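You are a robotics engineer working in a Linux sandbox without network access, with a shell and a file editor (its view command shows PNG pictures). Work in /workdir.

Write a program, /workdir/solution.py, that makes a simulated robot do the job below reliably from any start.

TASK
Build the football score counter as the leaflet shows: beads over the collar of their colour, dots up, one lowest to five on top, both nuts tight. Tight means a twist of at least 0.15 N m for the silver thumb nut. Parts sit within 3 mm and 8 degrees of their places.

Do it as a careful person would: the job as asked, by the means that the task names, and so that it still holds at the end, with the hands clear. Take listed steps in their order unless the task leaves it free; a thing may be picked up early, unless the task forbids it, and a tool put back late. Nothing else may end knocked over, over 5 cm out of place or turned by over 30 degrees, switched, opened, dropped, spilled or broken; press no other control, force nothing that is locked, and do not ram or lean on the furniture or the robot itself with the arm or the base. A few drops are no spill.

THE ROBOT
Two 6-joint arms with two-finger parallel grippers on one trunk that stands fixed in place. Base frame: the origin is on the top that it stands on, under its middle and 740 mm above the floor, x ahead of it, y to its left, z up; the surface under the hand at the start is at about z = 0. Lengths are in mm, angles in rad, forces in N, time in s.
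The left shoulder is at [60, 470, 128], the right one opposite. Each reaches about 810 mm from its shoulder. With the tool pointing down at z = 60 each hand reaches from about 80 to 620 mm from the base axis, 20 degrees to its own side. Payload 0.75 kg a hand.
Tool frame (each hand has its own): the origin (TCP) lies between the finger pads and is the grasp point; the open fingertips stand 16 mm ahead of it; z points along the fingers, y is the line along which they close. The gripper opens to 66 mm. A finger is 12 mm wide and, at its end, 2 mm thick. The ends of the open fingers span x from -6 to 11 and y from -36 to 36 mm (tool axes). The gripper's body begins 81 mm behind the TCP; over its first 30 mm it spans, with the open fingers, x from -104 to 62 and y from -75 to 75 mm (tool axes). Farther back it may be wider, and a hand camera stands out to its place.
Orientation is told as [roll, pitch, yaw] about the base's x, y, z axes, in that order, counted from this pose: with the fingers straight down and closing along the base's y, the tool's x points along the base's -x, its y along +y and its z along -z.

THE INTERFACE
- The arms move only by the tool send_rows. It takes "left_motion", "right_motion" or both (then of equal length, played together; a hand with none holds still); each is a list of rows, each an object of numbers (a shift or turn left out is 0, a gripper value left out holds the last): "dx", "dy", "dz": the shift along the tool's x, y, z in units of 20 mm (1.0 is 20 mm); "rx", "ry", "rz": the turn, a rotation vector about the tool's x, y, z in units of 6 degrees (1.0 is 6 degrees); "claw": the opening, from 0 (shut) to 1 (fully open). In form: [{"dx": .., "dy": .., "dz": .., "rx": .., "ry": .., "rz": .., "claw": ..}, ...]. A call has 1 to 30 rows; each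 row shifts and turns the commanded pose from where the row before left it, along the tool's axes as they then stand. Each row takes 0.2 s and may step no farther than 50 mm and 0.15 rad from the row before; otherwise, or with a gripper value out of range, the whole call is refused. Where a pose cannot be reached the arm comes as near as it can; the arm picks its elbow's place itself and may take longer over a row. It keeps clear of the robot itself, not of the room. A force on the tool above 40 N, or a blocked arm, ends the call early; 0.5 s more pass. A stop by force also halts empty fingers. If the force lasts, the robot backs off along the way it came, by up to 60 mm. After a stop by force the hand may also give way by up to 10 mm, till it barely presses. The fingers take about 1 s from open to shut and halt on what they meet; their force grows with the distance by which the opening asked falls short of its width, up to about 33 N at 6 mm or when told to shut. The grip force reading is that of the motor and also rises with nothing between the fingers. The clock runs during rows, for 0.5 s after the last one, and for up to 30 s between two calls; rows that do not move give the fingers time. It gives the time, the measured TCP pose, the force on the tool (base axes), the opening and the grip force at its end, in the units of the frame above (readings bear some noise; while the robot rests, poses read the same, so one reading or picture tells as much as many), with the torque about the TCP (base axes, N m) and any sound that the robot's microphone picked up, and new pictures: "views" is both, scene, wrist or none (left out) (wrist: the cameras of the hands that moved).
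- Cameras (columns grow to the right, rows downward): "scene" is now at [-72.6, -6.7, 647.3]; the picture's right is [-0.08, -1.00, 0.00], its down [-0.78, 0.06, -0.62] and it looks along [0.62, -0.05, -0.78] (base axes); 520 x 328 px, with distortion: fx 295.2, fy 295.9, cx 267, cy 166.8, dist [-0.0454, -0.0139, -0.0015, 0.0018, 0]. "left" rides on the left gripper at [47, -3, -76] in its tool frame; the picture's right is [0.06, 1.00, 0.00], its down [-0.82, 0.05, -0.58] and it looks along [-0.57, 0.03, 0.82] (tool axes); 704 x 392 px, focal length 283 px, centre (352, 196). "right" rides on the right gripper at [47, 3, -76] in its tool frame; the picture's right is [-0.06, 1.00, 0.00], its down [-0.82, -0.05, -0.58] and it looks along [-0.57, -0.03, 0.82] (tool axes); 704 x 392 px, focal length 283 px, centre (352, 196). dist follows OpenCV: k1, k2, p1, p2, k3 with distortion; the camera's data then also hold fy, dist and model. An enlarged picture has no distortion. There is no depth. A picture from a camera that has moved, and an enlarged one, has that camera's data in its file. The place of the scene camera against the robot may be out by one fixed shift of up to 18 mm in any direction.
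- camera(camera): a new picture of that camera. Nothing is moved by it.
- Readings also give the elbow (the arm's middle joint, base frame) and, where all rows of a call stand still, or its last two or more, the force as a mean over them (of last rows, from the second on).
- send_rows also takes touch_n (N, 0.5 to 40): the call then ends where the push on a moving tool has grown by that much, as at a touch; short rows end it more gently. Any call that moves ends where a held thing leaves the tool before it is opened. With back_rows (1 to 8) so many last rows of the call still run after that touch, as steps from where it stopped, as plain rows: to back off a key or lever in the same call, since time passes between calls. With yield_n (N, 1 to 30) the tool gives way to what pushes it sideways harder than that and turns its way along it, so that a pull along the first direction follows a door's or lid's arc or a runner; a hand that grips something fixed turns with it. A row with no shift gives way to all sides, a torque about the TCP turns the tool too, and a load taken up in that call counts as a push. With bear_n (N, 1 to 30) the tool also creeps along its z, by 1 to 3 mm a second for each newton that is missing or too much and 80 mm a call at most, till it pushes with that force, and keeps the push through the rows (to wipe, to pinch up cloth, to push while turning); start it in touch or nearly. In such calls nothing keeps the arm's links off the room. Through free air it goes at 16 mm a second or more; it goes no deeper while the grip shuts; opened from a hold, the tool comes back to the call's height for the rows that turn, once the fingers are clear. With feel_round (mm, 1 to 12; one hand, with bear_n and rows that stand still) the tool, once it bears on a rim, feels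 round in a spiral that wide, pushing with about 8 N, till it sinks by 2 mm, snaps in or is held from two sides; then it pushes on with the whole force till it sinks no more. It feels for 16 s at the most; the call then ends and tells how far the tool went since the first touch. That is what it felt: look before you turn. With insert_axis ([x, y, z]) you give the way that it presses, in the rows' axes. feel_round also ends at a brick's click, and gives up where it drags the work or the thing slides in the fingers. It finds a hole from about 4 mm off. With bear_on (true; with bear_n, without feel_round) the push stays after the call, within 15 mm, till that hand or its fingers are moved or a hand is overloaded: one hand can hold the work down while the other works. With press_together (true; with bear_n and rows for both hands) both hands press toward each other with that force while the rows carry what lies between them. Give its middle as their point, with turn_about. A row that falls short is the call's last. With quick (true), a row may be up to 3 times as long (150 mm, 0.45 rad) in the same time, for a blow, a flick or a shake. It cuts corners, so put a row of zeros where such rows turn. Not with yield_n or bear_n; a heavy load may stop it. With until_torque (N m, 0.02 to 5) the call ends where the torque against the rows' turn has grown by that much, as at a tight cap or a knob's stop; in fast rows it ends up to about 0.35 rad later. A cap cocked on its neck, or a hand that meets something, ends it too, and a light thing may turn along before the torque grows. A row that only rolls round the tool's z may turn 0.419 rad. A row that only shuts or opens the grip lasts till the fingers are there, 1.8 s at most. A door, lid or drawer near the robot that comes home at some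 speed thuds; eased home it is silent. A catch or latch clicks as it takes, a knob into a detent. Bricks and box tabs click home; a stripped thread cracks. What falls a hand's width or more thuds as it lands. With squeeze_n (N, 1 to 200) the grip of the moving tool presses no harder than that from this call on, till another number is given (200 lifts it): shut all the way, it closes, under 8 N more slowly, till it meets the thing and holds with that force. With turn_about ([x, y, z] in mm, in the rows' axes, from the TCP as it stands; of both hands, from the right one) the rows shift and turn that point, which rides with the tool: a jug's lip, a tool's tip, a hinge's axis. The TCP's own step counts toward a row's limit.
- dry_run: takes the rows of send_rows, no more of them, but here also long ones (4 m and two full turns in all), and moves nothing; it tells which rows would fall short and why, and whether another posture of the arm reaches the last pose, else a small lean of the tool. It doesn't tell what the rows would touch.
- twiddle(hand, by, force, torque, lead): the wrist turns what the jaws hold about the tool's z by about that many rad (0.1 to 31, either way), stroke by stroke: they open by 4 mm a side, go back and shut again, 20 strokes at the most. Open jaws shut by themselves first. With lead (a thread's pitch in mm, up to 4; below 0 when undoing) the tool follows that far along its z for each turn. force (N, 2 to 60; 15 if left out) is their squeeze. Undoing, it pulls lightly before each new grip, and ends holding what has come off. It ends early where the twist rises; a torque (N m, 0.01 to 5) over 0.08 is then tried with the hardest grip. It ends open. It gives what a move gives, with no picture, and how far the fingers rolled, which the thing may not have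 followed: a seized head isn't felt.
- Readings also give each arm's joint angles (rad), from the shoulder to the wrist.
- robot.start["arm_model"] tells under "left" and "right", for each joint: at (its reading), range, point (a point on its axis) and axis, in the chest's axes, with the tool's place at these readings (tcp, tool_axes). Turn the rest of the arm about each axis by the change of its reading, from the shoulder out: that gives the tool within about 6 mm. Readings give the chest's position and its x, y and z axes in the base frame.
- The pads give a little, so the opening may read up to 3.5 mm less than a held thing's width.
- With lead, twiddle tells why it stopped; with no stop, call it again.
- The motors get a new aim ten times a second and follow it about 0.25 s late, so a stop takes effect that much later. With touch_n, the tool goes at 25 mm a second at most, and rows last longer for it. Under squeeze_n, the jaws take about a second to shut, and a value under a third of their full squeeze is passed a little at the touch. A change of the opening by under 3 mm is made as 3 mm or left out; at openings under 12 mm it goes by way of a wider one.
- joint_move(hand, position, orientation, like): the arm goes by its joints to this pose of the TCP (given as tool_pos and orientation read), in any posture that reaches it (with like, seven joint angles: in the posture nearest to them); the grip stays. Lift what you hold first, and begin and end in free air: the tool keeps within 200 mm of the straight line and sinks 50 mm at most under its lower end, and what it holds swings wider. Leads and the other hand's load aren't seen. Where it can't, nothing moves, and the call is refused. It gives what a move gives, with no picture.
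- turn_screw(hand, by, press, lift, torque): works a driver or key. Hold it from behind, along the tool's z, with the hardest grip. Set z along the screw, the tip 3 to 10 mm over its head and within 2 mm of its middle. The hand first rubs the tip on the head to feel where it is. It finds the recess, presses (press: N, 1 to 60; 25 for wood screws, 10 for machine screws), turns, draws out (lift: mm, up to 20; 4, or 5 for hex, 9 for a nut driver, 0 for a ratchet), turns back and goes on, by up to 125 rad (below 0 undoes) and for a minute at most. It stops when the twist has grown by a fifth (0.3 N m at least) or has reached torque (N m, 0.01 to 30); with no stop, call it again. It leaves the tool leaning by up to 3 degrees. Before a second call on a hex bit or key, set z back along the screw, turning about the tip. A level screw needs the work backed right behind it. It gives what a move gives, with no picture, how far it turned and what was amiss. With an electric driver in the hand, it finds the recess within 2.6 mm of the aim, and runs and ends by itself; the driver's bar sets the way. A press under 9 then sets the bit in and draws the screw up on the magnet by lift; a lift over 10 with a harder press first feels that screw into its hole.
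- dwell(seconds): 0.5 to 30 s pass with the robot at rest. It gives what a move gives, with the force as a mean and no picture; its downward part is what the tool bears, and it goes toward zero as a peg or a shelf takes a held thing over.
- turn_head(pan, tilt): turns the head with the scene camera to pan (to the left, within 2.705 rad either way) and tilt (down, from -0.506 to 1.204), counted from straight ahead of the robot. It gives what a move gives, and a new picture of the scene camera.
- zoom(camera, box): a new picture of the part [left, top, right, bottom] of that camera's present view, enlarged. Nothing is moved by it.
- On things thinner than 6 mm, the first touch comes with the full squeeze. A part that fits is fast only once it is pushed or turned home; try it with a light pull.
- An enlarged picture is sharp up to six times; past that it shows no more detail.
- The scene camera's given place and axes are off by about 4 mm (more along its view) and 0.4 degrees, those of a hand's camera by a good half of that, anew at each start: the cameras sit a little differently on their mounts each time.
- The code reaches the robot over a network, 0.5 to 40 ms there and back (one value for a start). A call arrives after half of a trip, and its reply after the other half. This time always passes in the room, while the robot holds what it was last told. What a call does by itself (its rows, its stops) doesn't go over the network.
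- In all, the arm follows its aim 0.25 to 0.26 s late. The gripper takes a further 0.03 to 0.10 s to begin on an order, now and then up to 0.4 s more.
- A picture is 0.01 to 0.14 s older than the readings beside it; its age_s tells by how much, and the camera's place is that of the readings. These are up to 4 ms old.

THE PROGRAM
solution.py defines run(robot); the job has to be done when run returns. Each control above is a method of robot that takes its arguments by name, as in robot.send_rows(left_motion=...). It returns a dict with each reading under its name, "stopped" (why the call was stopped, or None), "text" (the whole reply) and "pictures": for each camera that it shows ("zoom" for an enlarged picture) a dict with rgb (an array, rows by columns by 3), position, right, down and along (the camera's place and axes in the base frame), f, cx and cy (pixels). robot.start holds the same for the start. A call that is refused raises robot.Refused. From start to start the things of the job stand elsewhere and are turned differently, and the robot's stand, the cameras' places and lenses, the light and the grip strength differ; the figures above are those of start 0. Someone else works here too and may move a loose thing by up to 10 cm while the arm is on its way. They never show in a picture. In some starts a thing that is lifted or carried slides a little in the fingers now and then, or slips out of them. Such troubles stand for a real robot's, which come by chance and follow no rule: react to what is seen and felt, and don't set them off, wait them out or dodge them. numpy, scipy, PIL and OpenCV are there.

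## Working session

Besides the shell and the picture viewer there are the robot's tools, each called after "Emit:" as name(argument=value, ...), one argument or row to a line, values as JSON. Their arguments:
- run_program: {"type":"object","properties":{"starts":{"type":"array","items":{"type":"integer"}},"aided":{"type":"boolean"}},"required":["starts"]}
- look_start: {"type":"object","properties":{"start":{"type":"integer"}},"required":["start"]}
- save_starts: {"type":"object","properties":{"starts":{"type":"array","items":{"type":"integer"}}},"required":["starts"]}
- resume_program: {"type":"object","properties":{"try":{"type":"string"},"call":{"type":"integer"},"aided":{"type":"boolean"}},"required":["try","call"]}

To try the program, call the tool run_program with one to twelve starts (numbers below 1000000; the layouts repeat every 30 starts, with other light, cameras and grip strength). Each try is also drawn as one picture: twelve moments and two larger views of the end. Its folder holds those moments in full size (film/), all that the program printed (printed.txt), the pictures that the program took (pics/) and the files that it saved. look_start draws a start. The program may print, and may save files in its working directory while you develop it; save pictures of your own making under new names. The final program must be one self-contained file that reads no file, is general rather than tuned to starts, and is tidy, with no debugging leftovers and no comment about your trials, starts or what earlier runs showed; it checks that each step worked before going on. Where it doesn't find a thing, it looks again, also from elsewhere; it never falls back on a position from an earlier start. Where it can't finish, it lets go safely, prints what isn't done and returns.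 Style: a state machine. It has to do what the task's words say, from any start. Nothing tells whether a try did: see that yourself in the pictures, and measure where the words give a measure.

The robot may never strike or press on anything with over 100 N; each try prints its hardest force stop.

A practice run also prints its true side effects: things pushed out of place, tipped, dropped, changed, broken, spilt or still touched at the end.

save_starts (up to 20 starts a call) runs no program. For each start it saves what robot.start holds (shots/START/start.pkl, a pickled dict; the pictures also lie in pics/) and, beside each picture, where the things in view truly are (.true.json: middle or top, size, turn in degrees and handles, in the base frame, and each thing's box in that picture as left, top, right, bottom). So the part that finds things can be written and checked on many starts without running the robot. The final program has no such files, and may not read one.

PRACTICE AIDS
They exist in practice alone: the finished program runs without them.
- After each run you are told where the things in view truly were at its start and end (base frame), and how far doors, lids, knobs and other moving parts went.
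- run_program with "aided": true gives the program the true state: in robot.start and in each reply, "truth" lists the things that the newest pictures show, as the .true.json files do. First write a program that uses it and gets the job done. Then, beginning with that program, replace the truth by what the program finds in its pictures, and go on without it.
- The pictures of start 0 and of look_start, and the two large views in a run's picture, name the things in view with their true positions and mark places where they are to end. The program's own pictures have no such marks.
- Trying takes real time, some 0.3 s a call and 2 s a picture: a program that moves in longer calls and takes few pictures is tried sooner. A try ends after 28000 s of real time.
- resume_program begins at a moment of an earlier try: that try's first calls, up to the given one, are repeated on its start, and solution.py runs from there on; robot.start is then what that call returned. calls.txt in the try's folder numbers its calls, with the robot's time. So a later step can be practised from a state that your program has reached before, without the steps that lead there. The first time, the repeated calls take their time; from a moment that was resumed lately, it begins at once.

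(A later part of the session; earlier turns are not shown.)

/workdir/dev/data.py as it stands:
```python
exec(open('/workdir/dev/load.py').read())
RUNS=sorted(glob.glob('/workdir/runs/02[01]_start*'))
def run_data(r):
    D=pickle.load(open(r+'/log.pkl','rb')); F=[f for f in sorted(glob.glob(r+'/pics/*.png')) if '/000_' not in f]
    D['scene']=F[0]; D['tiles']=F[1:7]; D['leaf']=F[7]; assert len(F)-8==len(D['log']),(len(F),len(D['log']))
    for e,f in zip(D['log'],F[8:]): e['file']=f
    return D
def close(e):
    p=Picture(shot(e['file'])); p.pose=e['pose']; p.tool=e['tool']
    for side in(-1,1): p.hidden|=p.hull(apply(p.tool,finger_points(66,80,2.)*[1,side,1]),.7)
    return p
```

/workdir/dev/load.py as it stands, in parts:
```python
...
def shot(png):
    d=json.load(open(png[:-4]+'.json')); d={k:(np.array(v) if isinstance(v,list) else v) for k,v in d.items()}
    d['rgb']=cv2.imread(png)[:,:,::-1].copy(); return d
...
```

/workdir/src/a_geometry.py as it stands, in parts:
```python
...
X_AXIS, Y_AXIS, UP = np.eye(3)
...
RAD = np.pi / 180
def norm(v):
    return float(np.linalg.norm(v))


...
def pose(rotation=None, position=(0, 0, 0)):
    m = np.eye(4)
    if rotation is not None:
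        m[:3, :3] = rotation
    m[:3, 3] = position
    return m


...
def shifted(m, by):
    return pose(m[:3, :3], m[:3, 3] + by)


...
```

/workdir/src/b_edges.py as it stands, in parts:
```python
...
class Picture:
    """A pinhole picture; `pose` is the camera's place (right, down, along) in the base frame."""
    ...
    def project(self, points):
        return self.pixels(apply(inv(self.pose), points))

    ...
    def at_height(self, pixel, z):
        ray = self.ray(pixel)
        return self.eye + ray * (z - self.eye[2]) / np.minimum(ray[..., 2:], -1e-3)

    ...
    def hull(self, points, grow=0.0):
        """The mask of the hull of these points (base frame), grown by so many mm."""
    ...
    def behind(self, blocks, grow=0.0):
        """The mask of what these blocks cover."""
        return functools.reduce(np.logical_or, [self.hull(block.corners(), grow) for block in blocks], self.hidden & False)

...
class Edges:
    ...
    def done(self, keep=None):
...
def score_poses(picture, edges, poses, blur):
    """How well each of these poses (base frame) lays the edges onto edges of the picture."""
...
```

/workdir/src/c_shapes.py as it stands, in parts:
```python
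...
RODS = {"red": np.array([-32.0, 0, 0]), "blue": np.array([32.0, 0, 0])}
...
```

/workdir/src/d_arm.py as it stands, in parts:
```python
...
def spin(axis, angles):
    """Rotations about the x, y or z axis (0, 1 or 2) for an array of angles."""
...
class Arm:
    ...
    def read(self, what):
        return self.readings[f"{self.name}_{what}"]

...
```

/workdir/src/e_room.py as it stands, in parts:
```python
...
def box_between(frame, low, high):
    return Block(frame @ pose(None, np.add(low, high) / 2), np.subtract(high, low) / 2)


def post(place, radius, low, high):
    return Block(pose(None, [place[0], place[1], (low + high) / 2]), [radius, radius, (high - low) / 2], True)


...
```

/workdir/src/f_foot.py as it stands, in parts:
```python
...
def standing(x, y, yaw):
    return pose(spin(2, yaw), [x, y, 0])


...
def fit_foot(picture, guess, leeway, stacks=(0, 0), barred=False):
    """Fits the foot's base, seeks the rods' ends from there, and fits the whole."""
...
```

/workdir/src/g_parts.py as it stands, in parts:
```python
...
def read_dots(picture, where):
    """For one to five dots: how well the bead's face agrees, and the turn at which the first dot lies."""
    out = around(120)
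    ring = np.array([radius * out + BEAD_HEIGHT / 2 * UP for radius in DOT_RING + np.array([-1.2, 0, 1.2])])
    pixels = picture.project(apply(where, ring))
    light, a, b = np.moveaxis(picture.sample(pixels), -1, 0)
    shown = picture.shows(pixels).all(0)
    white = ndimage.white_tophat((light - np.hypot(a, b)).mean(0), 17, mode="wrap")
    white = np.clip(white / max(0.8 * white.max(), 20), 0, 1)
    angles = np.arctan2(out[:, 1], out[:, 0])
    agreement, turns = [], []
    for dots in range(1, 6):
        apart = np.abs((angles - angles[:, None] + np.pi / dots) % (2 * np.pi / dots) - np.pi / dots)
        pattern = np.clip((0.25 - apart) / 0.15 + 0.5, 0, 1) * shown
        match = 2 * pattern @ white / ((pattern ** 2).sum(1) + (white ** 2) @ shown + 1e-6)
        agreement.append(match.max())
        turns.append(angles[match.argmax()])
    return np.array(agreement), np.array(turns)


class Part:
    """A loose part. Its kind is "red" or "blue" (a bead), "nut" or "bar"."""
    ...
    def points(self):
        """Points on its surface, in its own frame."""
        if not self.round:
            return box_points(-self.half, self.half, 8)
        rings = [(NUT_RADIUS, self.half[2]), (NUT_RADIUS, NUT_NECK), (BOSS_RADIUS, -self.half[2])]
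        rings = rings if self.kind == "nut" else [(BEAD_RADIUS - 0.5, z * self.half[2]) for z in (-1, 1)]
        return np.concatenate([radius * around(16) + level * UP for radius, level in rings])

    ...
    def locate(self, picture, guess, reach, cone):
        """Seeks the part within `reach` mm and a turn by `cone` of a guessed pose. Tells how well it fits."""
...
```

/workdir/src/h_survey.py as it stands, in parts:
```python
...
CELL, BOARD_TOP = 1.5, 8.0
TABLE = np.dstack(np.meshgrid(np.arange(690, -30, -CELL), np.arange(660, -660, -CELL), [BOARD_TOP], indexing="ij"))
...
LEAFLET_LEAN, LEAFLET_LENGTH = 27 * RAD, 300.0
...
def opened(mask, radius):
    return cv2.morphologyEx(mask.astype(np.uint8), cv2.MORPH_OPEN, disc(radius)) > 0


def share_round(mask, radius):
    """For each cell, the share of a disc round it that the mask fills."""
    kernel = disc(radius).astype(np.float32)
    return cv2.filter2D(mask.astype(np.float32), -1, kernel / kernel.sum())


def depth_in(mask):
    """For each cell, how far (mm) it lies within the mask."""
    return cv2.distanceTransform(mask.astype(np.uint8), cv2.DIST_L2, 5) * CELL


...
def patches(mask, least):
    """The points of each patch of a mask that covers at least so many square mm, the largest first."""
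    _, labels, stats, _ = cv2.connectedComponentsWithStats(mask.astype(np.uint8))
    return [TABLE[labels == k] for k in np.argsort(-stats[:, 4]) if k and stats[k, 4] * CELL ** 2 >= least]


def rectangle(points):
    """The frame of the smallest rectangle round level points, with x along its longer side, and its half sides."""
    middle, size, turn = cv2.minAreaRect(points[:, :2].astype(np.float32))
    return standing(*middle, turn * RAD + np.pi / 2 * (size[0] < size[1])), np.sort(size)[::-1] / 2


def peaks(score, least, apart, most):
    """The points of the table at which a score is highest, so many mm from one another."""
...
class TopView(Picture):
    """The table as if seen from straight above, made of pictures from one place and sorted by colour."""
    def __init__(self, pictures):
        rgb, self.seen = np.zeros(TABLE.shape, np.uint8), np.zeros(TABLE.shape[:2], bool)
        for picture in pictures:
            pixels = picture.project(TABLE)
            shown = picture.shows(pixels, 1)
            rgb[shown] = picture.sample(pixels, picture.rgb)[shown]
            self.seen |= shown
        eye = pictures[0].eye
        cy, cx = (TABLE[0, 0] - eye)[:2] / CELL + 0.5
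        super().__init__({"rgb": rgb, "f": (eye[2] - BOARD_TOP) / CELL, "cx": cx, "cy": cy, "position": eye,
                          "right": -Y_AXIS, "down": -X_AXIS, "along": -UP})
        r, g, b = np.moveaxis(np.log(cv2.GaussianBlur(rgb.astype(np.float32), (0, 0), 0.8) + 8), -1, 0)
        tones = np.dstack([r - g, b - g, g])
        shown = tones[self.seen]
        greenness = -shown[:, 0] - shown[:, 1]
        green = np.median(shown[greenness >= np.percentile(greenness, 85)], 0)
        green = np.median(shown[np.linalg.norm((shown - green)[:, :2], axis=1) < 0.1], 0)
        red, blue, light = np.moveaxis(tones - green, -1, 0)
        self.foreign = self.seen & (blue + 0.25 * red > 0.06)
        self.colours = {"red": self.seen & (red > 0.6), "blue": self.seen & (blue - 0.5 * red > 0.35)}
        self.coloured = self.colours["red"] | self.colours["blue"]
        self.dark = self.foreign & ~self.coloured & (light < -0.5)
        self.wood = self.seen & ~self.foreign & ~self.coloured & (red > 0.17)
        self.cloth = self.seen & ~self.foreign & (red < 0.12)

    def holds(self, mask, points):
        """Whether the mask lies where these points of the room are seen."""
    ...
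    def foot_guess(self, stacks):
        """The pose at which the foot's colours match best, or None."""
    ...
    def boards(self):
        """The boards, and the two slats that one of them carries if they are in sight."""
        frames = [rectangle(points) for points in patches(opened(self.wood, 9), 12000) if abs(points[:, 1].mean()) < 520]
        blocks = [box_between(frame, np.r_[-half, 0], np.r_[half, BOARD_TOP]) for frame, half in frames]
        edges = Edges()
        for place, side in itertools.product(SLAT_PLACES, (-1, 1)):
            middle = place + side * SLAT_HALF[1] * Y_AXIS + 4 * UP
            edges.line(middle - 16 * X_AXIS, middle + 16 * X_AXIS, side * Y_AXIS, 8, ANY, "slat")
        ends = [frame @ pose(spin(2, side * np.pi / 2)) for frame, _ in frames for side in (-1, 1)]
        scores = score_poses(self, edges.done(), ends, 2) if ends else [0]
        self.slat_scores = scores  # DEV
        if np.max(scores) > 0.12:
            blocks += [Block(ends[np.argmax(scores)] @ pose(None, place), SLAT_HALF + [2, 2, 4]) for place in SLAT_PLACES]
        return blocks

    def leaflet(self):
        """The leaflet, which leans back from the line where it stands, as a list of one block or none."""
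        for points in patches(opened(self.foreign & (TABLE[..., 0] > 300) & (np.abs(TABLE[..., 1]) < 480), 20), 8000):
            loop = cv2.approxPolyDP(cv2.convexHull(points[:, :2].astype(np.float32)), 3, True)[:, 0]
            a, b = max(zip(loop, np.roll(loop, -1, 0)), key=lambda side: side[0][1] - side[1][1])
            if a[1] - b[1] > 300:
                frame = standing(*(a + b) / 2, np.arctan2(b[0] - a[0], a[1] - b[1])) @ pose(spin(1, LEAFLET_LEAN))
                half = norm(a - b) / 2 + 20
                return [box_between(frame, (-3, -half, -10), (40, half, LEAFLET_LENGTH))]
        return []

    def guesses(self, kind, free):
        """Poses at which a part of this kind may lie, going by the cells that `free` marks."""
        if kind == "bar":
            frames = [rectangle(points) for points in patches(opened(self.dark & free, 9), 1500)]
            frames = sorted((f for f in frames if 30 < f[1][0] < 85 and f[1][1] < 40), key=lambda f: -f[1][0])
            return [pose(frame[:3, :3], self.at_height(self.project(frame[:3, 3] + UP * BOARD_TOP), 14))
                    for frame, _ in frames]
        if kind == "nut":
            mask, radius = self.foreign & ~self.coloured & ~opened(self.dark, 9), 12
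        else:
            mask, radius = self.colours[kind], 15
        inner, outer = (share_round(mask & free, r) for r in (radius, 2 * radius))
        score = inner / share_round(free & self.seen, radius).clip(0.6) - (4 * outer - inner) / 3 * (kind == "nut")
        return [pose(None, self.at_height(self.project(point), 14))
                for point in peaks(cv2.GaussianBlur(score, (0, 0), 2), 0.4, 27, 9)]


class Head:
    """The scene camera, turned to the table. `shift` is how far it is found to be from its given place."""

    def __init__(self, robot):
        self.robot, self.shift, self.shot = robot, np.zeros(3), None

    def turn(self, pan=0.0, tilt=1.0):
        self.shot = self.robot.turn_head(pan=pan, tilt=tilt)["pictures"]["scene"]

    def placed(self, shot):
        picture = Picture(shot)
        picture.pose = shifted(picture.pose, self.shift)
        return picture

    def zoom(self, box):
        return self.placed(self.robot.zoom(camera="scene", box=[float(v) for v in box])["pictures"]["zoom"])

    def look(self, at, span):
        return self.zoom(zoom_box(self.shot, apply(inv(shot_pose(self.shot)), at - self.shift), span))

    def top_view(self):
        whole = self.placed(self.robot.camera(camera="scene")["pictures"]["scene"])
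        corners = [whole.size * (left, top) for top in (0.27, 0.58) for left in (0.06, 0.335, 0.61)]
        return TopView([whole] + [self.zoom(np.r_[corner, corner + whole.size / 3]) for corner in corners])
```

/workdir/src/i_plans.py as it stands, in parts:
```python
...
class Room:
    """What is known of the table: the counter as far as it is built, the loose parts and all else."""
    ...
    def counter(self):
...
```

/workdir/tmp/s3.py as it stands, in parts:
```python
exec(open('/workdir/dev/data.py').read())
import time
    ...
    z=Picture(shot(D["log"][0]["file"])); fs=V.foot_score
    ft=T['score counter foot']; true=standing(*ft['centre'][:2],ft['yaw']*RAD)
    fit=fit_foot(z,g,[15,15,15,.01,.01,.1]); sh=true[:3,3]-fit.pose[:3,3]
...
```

View /workdir/tmp/m.png

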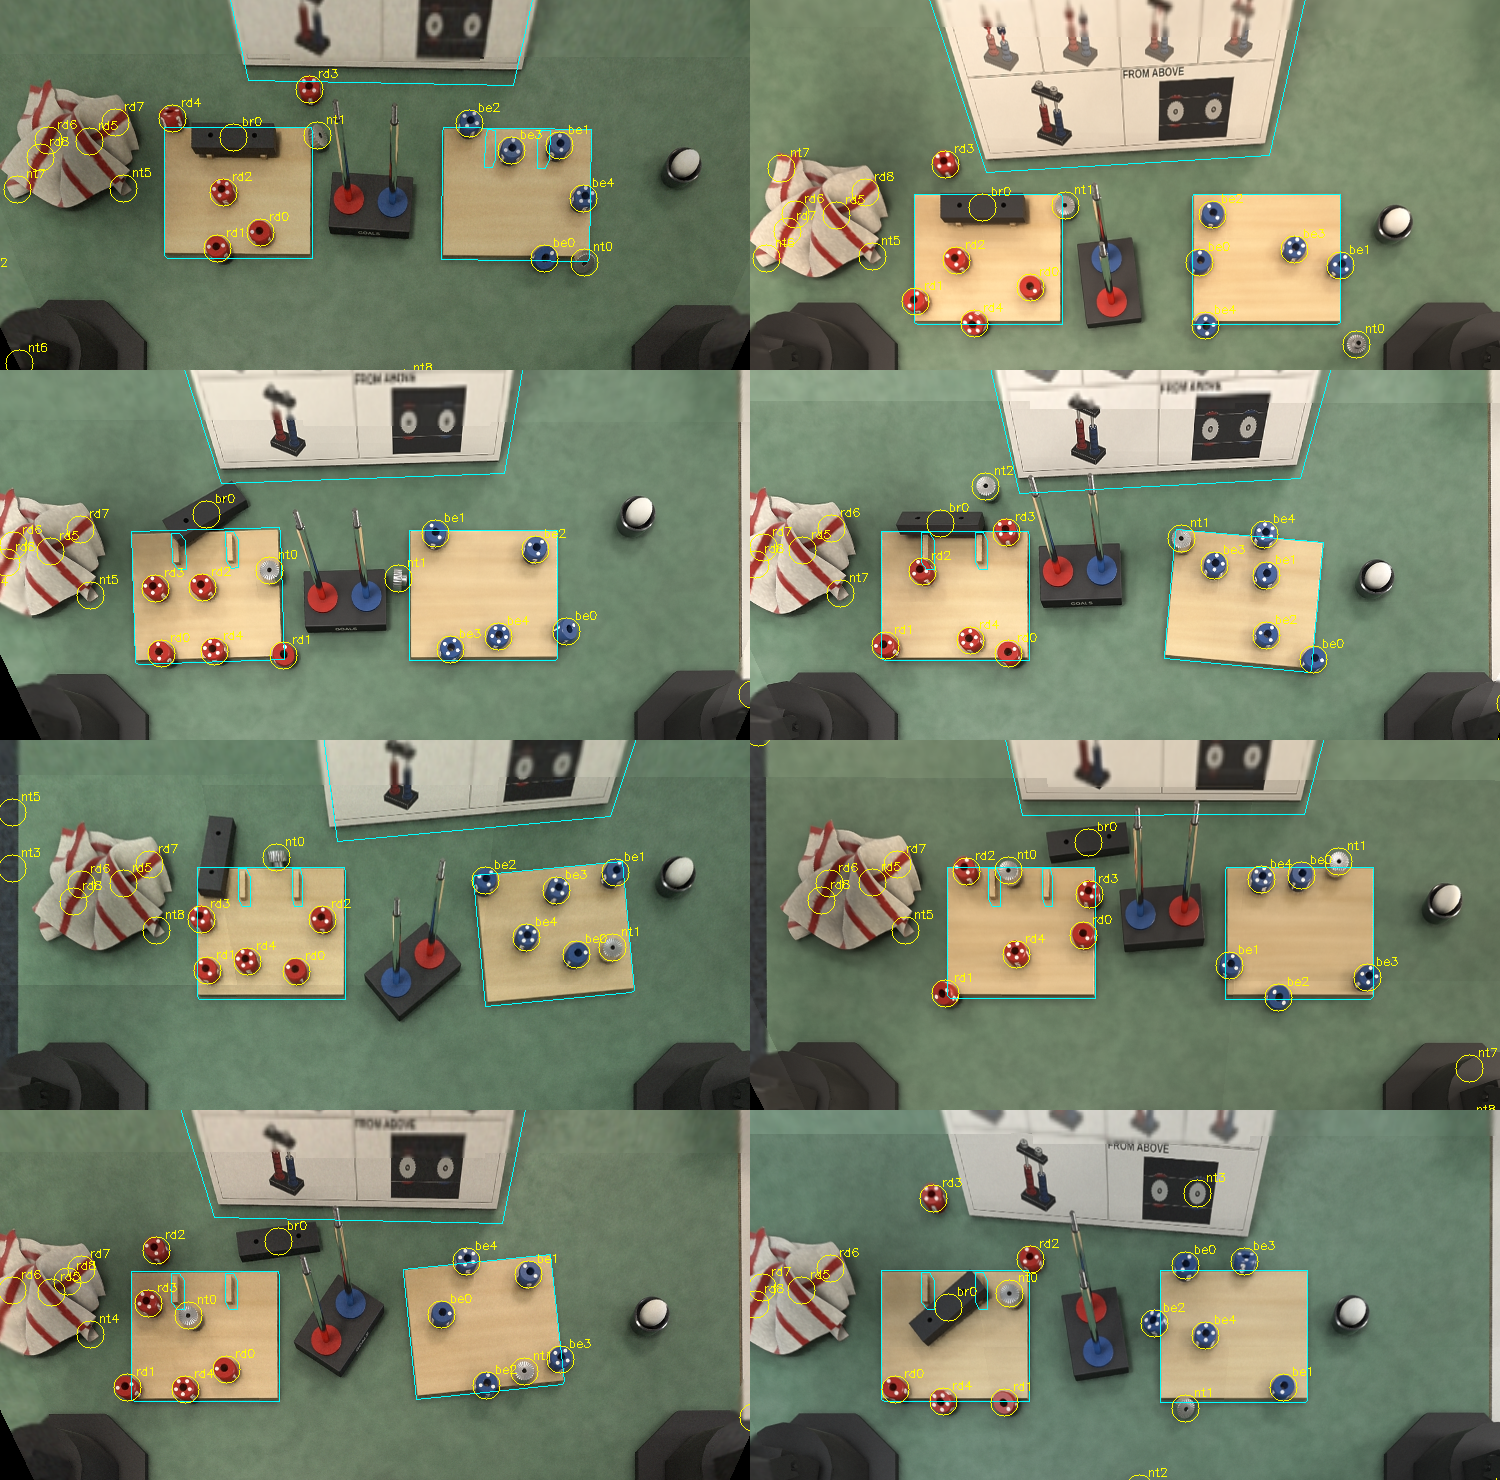

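```bash
cd /workdir && python - <<'E'
p='src/h_survey.py'; s=open(p).read()
old=s[s.index('        for points in patches(opened(self.foreign & (TABLE'):s.index('    def guesses(')]
new='''        for points in patches(opened(self.foreign & (TABLE[..., 0] > 300) & (np.abs(TABLE[..., 1]) < 480), 20), 8000):
            y = np.unique(points[:, 1])
            x = np.array([points[points[:, 1] == value, 0].min() for value in y])
            lines = [np.polyfit(y[k:k + 100], x[k:k + 100], 1) for k in range(0, len(y) - 100, 10)]
            on = max((np.abs(np.polyval(line, y) - x) < 3 for line in lines), key=np.sum, default=y < y)
            if on.sum() * CELL > 250:
                line, middle = np.polyfit(y[on], x[on], 1), (y[on].min() + y[on].max()) / 2
                frame = standing(np.polyval(line, middle), middle, -np.arctan(line[0])) @ pose(spin(1, LEAFLET_LEAN))
                half = np.ptp(y[on]) / 2 + 15
                return [box_between(frame, (-3, -half, 0), (12, half, LEAFLET_LENGTH))]
        return []

'''
s=s.replace(old,new)
s=s.replace('''        scores = score_poses(self, edges.done(), ends, 2) if ends else [0]''','''        self.hidden = depth_in(self.wood) < 3
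        scores = score_poses(self, edges.done(), ends, 2) if ends else [0]''')
s=s.replace("        self.foreign = self.seen &","        self.tones = tones - green  # DEV\n        self.foreign = self.seen &")
open(p,'w').write(s)
E
cat >> tmp/s3.py <<'E'
E
python - <<'E'
exec(open('/workdir/dev/data.py').read())
for r in RUNS:
    D=run_data(r); T=D['T']; P=[Picture(shot(f)) for f in [D['scene']]+D['tiles']]; V=TopView(P); g=V.foot_guess({'red':0,'blue':0})
    ft=T['score counter foot']; d=g[:3,3]-np.r_[ft['centre'][:2],0]
    def tone(c,r=6):
        u,v=np.rint(V.project(np.array(c)+d)).astype(int); a=V.tones[v-r:v+r,u-r:u+r].reshape(-1,3); return np.r_[np.median(a,0),np.percentile(a[:,2],[90])]
    B=V.boards(); L=V.leaflet()
    print(r[-7:],'bar',tone(T['counter end bar']['centre']),'nut',*[tone(T[n]['centre']) for n in T if 'nut' in n],V.slat_scores,[(l.pose[:2,3].round(),round(l.half[1])) for l in L],[f[1].round() for f in map(rectangle,patches(opened(V.dark,9),1500)) if f[1][0]<100])
E
```

```text
_start0 bar [ 0.19  0.19 -0.69 -0.68] nut [0.2  0.11 0.04 0.15] [ 0.18  0.1  -0.24  0.11] [ 0.08 -0.06 -0.06 -0.03] [(array([602.,   2.]), 220)] [array([53., 51.]), array([62., 46.]), array([62., 20.]), array([31., 18.])]
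start23 bar [ 0.18  0.19 -0.67 -0.66] nut [0.19 0.16 0.13 0.32] [ 0.18  0.17 -0.01  0.14] [-0.08 -0.12 -0.11 -0.06] [(array([463.,  25.]), 219)] [array([55., 43.]), array([62., 20.]), array([63., 20.]), array([45., 18.]), array([26., 18.])]
start31 bar [ 0.19  0.18 -0.75 -0.74] nut [0.2  0.16 0.19 0.34] [0.18 0.16 0.17 0.37] [0.03 0.06 0.72 0.  ] [(array([551.,  62.]), 219)] [array([54., 48.]), array([62., 46.]), array([63., 25.]), array([48., 18.]), array([36., 17.])]
start33 bar [ 0.18  0.14 -0.72 -0.7 ] nut [0.19 0.14 0.18 0.36] [0.19 0.14 0.07 0.18] [ 0.04 -0.12  0.86 -0.04] [(array([533., -33.]), 219)] [array([94., 92.]), array([56., 48.]), array([62., 46.]), array([64., 17.])]
start37 bar [ 0.19  0.18 -0.51 -0.45] nut [0.2  0.15 0.11 0.34] [0.28 0.02 0.07 0.19] [ 0.94 -0.11 -0.01 -0.12] [(array([ 591., -112.]), 219)] [array([61., 50.]), array([63., 43.]), array([31., 21.])]
start39 bar [ 0.18  0.17 -0.81 -0.78] nut [0.2  0.14 0.17 0.33] [ 0.19  0.01 -0.01  0.41] [ 0.83 -0.05 -0.11 -0.09] [(array([612., -17.]), 221)] [array([56., 53.]), array([62., 48.]), array([62., 23.])]
start44 bar [ 0.18  0.18 -0.76 -0.74] nut [0.19 0.16 0.19 0.4 ] [0.19 0.16 0.16 0.31] [ 0.84 -0.11  0.1  -0.03] [(array([534.,  51.]), 220)] [array([53., 47.]), array([61., 23.]), array([63., 45.]), array([34., 16.])]
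start47 bar [ 0.19  0.18 -0.72 -0.71] nut [0.2  0.15 0.11 0.31] [ 0.21  0.1  -0.05  0.17] [-0.03 -0.04  0.4  -0.06] [(array([517.,  48.]), 220)] [array([55., 47.]), array([62., 22.]), array([40., 35.]), array([64., 20.]), array([66., 19.])]
start51 bar [ 0.2   0.16 -0.5  -0.48] nut [0.19 0.14 0.14 0.22] [0.18 0.14 0.08 0.33] [ 0.87  0.1  -0.01 -0.06] [(array([595., -24.]), 220)] [array([94., 84.]), array([56., 51.]), array([66., 29.]), array([41., 18.]), array([26., 19.])]
start59 bar [ 0.19  0.16 -0.83 -0.81] nut [0.21 0.15 0.09 0.27] [0.21 0.15 0.15 0.3 ] [ 0.76  0.01  0.2  -0.01] [(array([555.,  72.]), 218)] [array([52., 46.]), array([61., 46.]), array([61., 21.]), array([36., 18.])]
```

```bash
cd /workdir && python - <<'E'
p='src/h_survey.py'; s=open(p).read()
s=s.replace("        self.tones = tones - green  # DEV\n","")
s=s.replace("(light < -0.5)","(light < -0.33)")
s=s.replace("if np.max(scores) > 0.12:","if np.max(scores) > 0.25:")
s=s.replace('''        self.cloth = self.seen & ~self.foreign & (red < 0.12)
''','''        self.cloth = self.seen & ~self.foreign & (red < 0.12)
        self.table = self.hull(TABLE[opened(self.cloth | self.wood, 12)][::7], 6)
''')
old=s[s.index('        if kind == "bar":\n            frames'):s.index('class Head:')]
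new='''        plain = self.foreign & ~self.coloured & free
        if kind == "bar":
            frames = [rectangle(points) for mask in (self.dark, plain) for points in patches(opened(mask & free, 9), 1500)]
            return [pose(frame[:3, :3], self.at_height(self.project(frame[:3, 3] + UP * BOARD_TOP), 14))
                    for frame, half in frames if 30 < half[0] < 85 and half[1] < 40]
        if kind == "nut":
            inner, outer = share_round(plain, 12), share_round(self.foreign & ~self.coloured, 24)
            score = (inner - 0.3 * share_round(self.dark & free, 12)) / share_round(free, 12).clip(0.6) - (4 * outer - inner) / 3
        else:
            score = share_round(self.colours[kind] & free, 15) / share_round(free, 15).clip(0.6)
        return [pose(None, self.at_height(self.project(point), 14))
                for point in peaks(cv2.GaussianBlur(score, (0, 0), 2), 0.4, 27, 9)]


'''
s=s.replace(old,new); open(p,'w').write(s)
E
cat > tmp/s4.py <<'E'
exec(open('/workdir/dev/data.py').read())
import time
NUM=['one','two','three','four','five']; E=[]; FALSE=[]
for r in RUNS:
    D=run_data(r); T=D['T']
    P=[Picture(shot(f)) for f in [D['scene']]+D['tiles']]
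    V=TopView(P); g=V.foot_guess({'red':0,'blue':0})
    ft=T['score counter foot']; true=standing(*ft['centre'][:2],ft['yaw']*RAD)
    fit=fit_foot(Picture(shot(D['log'][0]['file'])),g,[15,15,15,.01,.01,.1]); sh=true[:3,3]-fit.pose[:3,3]
    for p in P: p.pose=shifted(p.pose,sh)
    V=TopView(P); room=Room([]); room.foot=true
    L=V.leaflet(); free=V.table&~V.behind(room.counter()+L+[post((60,470),135,0,22),post((60,-470),135,0,22),post((0,0),60,0,22)],4)
    Z={e['name']:e['file'] for e in D['log'][1:15] if e['name'] and json.load(open(e['file'][:-4]+'.json'))['position'][2]>550}
    out=[]
    for k in ('red','blue','nut','bar'):
        for i,w in enumerate(V.guesses(k,free)):
            n=min(Z,key=lambda n:norm(np.array(T[n]['centre'])-w[:3,3])); c=np.array(T[n]['centre']); ok=norm(c-w[:3,3])<25 and (k in n)
            if k=='bar' and i: continue
            if ok: pic=Picture(shot(Z[n]))
            else: pic=max([Picture(shot(f)) for f in D['tiles']],key=lambda p:-norm(p.project(w[:3,3])-p.size/2))
            pic.pose=shifted(pic.pose,sh); part=Part(k,w); t0=time.time()
            q=part.locate(pic,w,12,.6 if k=='bar' else np.pi/2 if k!='nut' else np.pi)
            if not ok: FALSE.append((k,round(q,2))); continue
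            dots=NUM.index(n.split()[2])+1 if k in RODS else 0
            tilt=part.tilt/RAD
            E.append((k,q,*(part.centre-c),tilt-T[n]['tilt'],norm((w[:3,3]-c)[:2]),time.time()-t0))
            if part.dots!=dots or abs(tilt-T[n]['tilt'])>6 or q<.45: print(r[-7:],n,'dots',part.dots,'tilt %.0f vs %s q %.2f'%(tilt,T[n]['tilt'],q),getattr(part,'agreement',''))
for k in ('red','blue','nut','bar'):
    a=np.array([e[1:] for e in E if e[0]==k]); print(k,len(a),'\n mean',a.mean(0),'\n sd',a.std(0),'\n min',a.min(0),'\n max',a.max(0))
for k in ('red','blue','nut'): print(k,sorted(q for kk,q in FALSE if kk==k))
E
python tmp/s4.py
```

```text
start23 blue number one bead dots 1 tilt 6 vs 0 q 0.74 [0.98 0.67 0.51 0.41 0.35]
red 50 
 mean [ 0.82  1.91  1.5  -4.82  0.56  2.77  0.4 ] 
 sd [0.03 1.76 1.1  2.47 0.6  1.23 0.02] 
 min [  0.74  -1.66  -0.64 -13.86  -1.63   0.65   0.36] 
 max [ 0.88  5.97  5.34 -0.52  2.72  6.01  0.46]
blue 50 
 mean [ 0.8   2.74 -2.06 -5.64  0.75  3.81  0.39] 
 sd [0.03 1.79 1.2  3.53 0.97 1.43 0.02] 
 min [  0.73  -0.62  -7.03 -20.04  -1.28   0.67   0.36] 
 max [ 0.86  9.9  -0.19 -2.11  6.15  7.36  0.44]
nut 20 
 mean [ 0.74 -0.94 -0.06 -0.05  0.09  5.78  1.16] 
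 sd [0.05 2.77 1.41 3.91 1.06 3.25 0.04] 
 min [ 0.61 -4.47 -2.92 -6.61 -2.56  0.68  1.05] 
 max [ 0.81  5.    3.5   7.07  1.5  10.85  1.23]
bar 10 
 mean [ 0.73 -1.92 -0.93  1.35  0.19  4.21  0.17] 
 sd [0.05 2.48 1.   3.1  0.46 3.24 0.01] 
 min [ 0.62 -8.25 -3.06 -1.19 -0.53  0.43  0.15] 
 max [ 0.8   0.84  0.16 10.04  0.76 10.76  0.18]
red [0.13, 0.22, 0.25, 0.27, 0.27, 0.27, 0.27, 0.28, 0.28, 0.28, 0.28, 0.29, 0.29, 0.3, 0.3, 0.3, 0.3, 0.31, 0.31, 0.31, 0.31, 0.31, 0.32, 0.32, 0.33, 0.33, 0.33, 0.33, 0.34, 0.34, 0.34, 0.35, 0.37, 0.37, 0.37, 0.37, 0.38, 0.38, 0.38, 0.45]
blue []
nut [0.0, 0.0, 0.0, 0.0, 0.0, 0.0, 0.44, 0.45, 0.45, 0.46, 0.46, 0.46, 0.47, 0.47, 0.48, 0.48, 0.48, 0.48, 0.48, 0.48, 0.48, 0.48, 0.48, 0.49, 0.49, 0.49, 0.49, 0.49, 0.49, 0.5, 0.5, 0.5, 0.5, 0.5, 0.5, 0.5, 0.5, 0.51, 0.51, 0.51, 0.51, 0.51, 0.52, 0.52, 0.53, 0.53, 0.53, 0.54, 0.54, 0.56, 0.56, 0.57, 0.57, 0.58, 0.58, 0.59, 0.6, 0.6, 0.61, 0.62, 0.64, 0.66, 0.69, 0.69]
```

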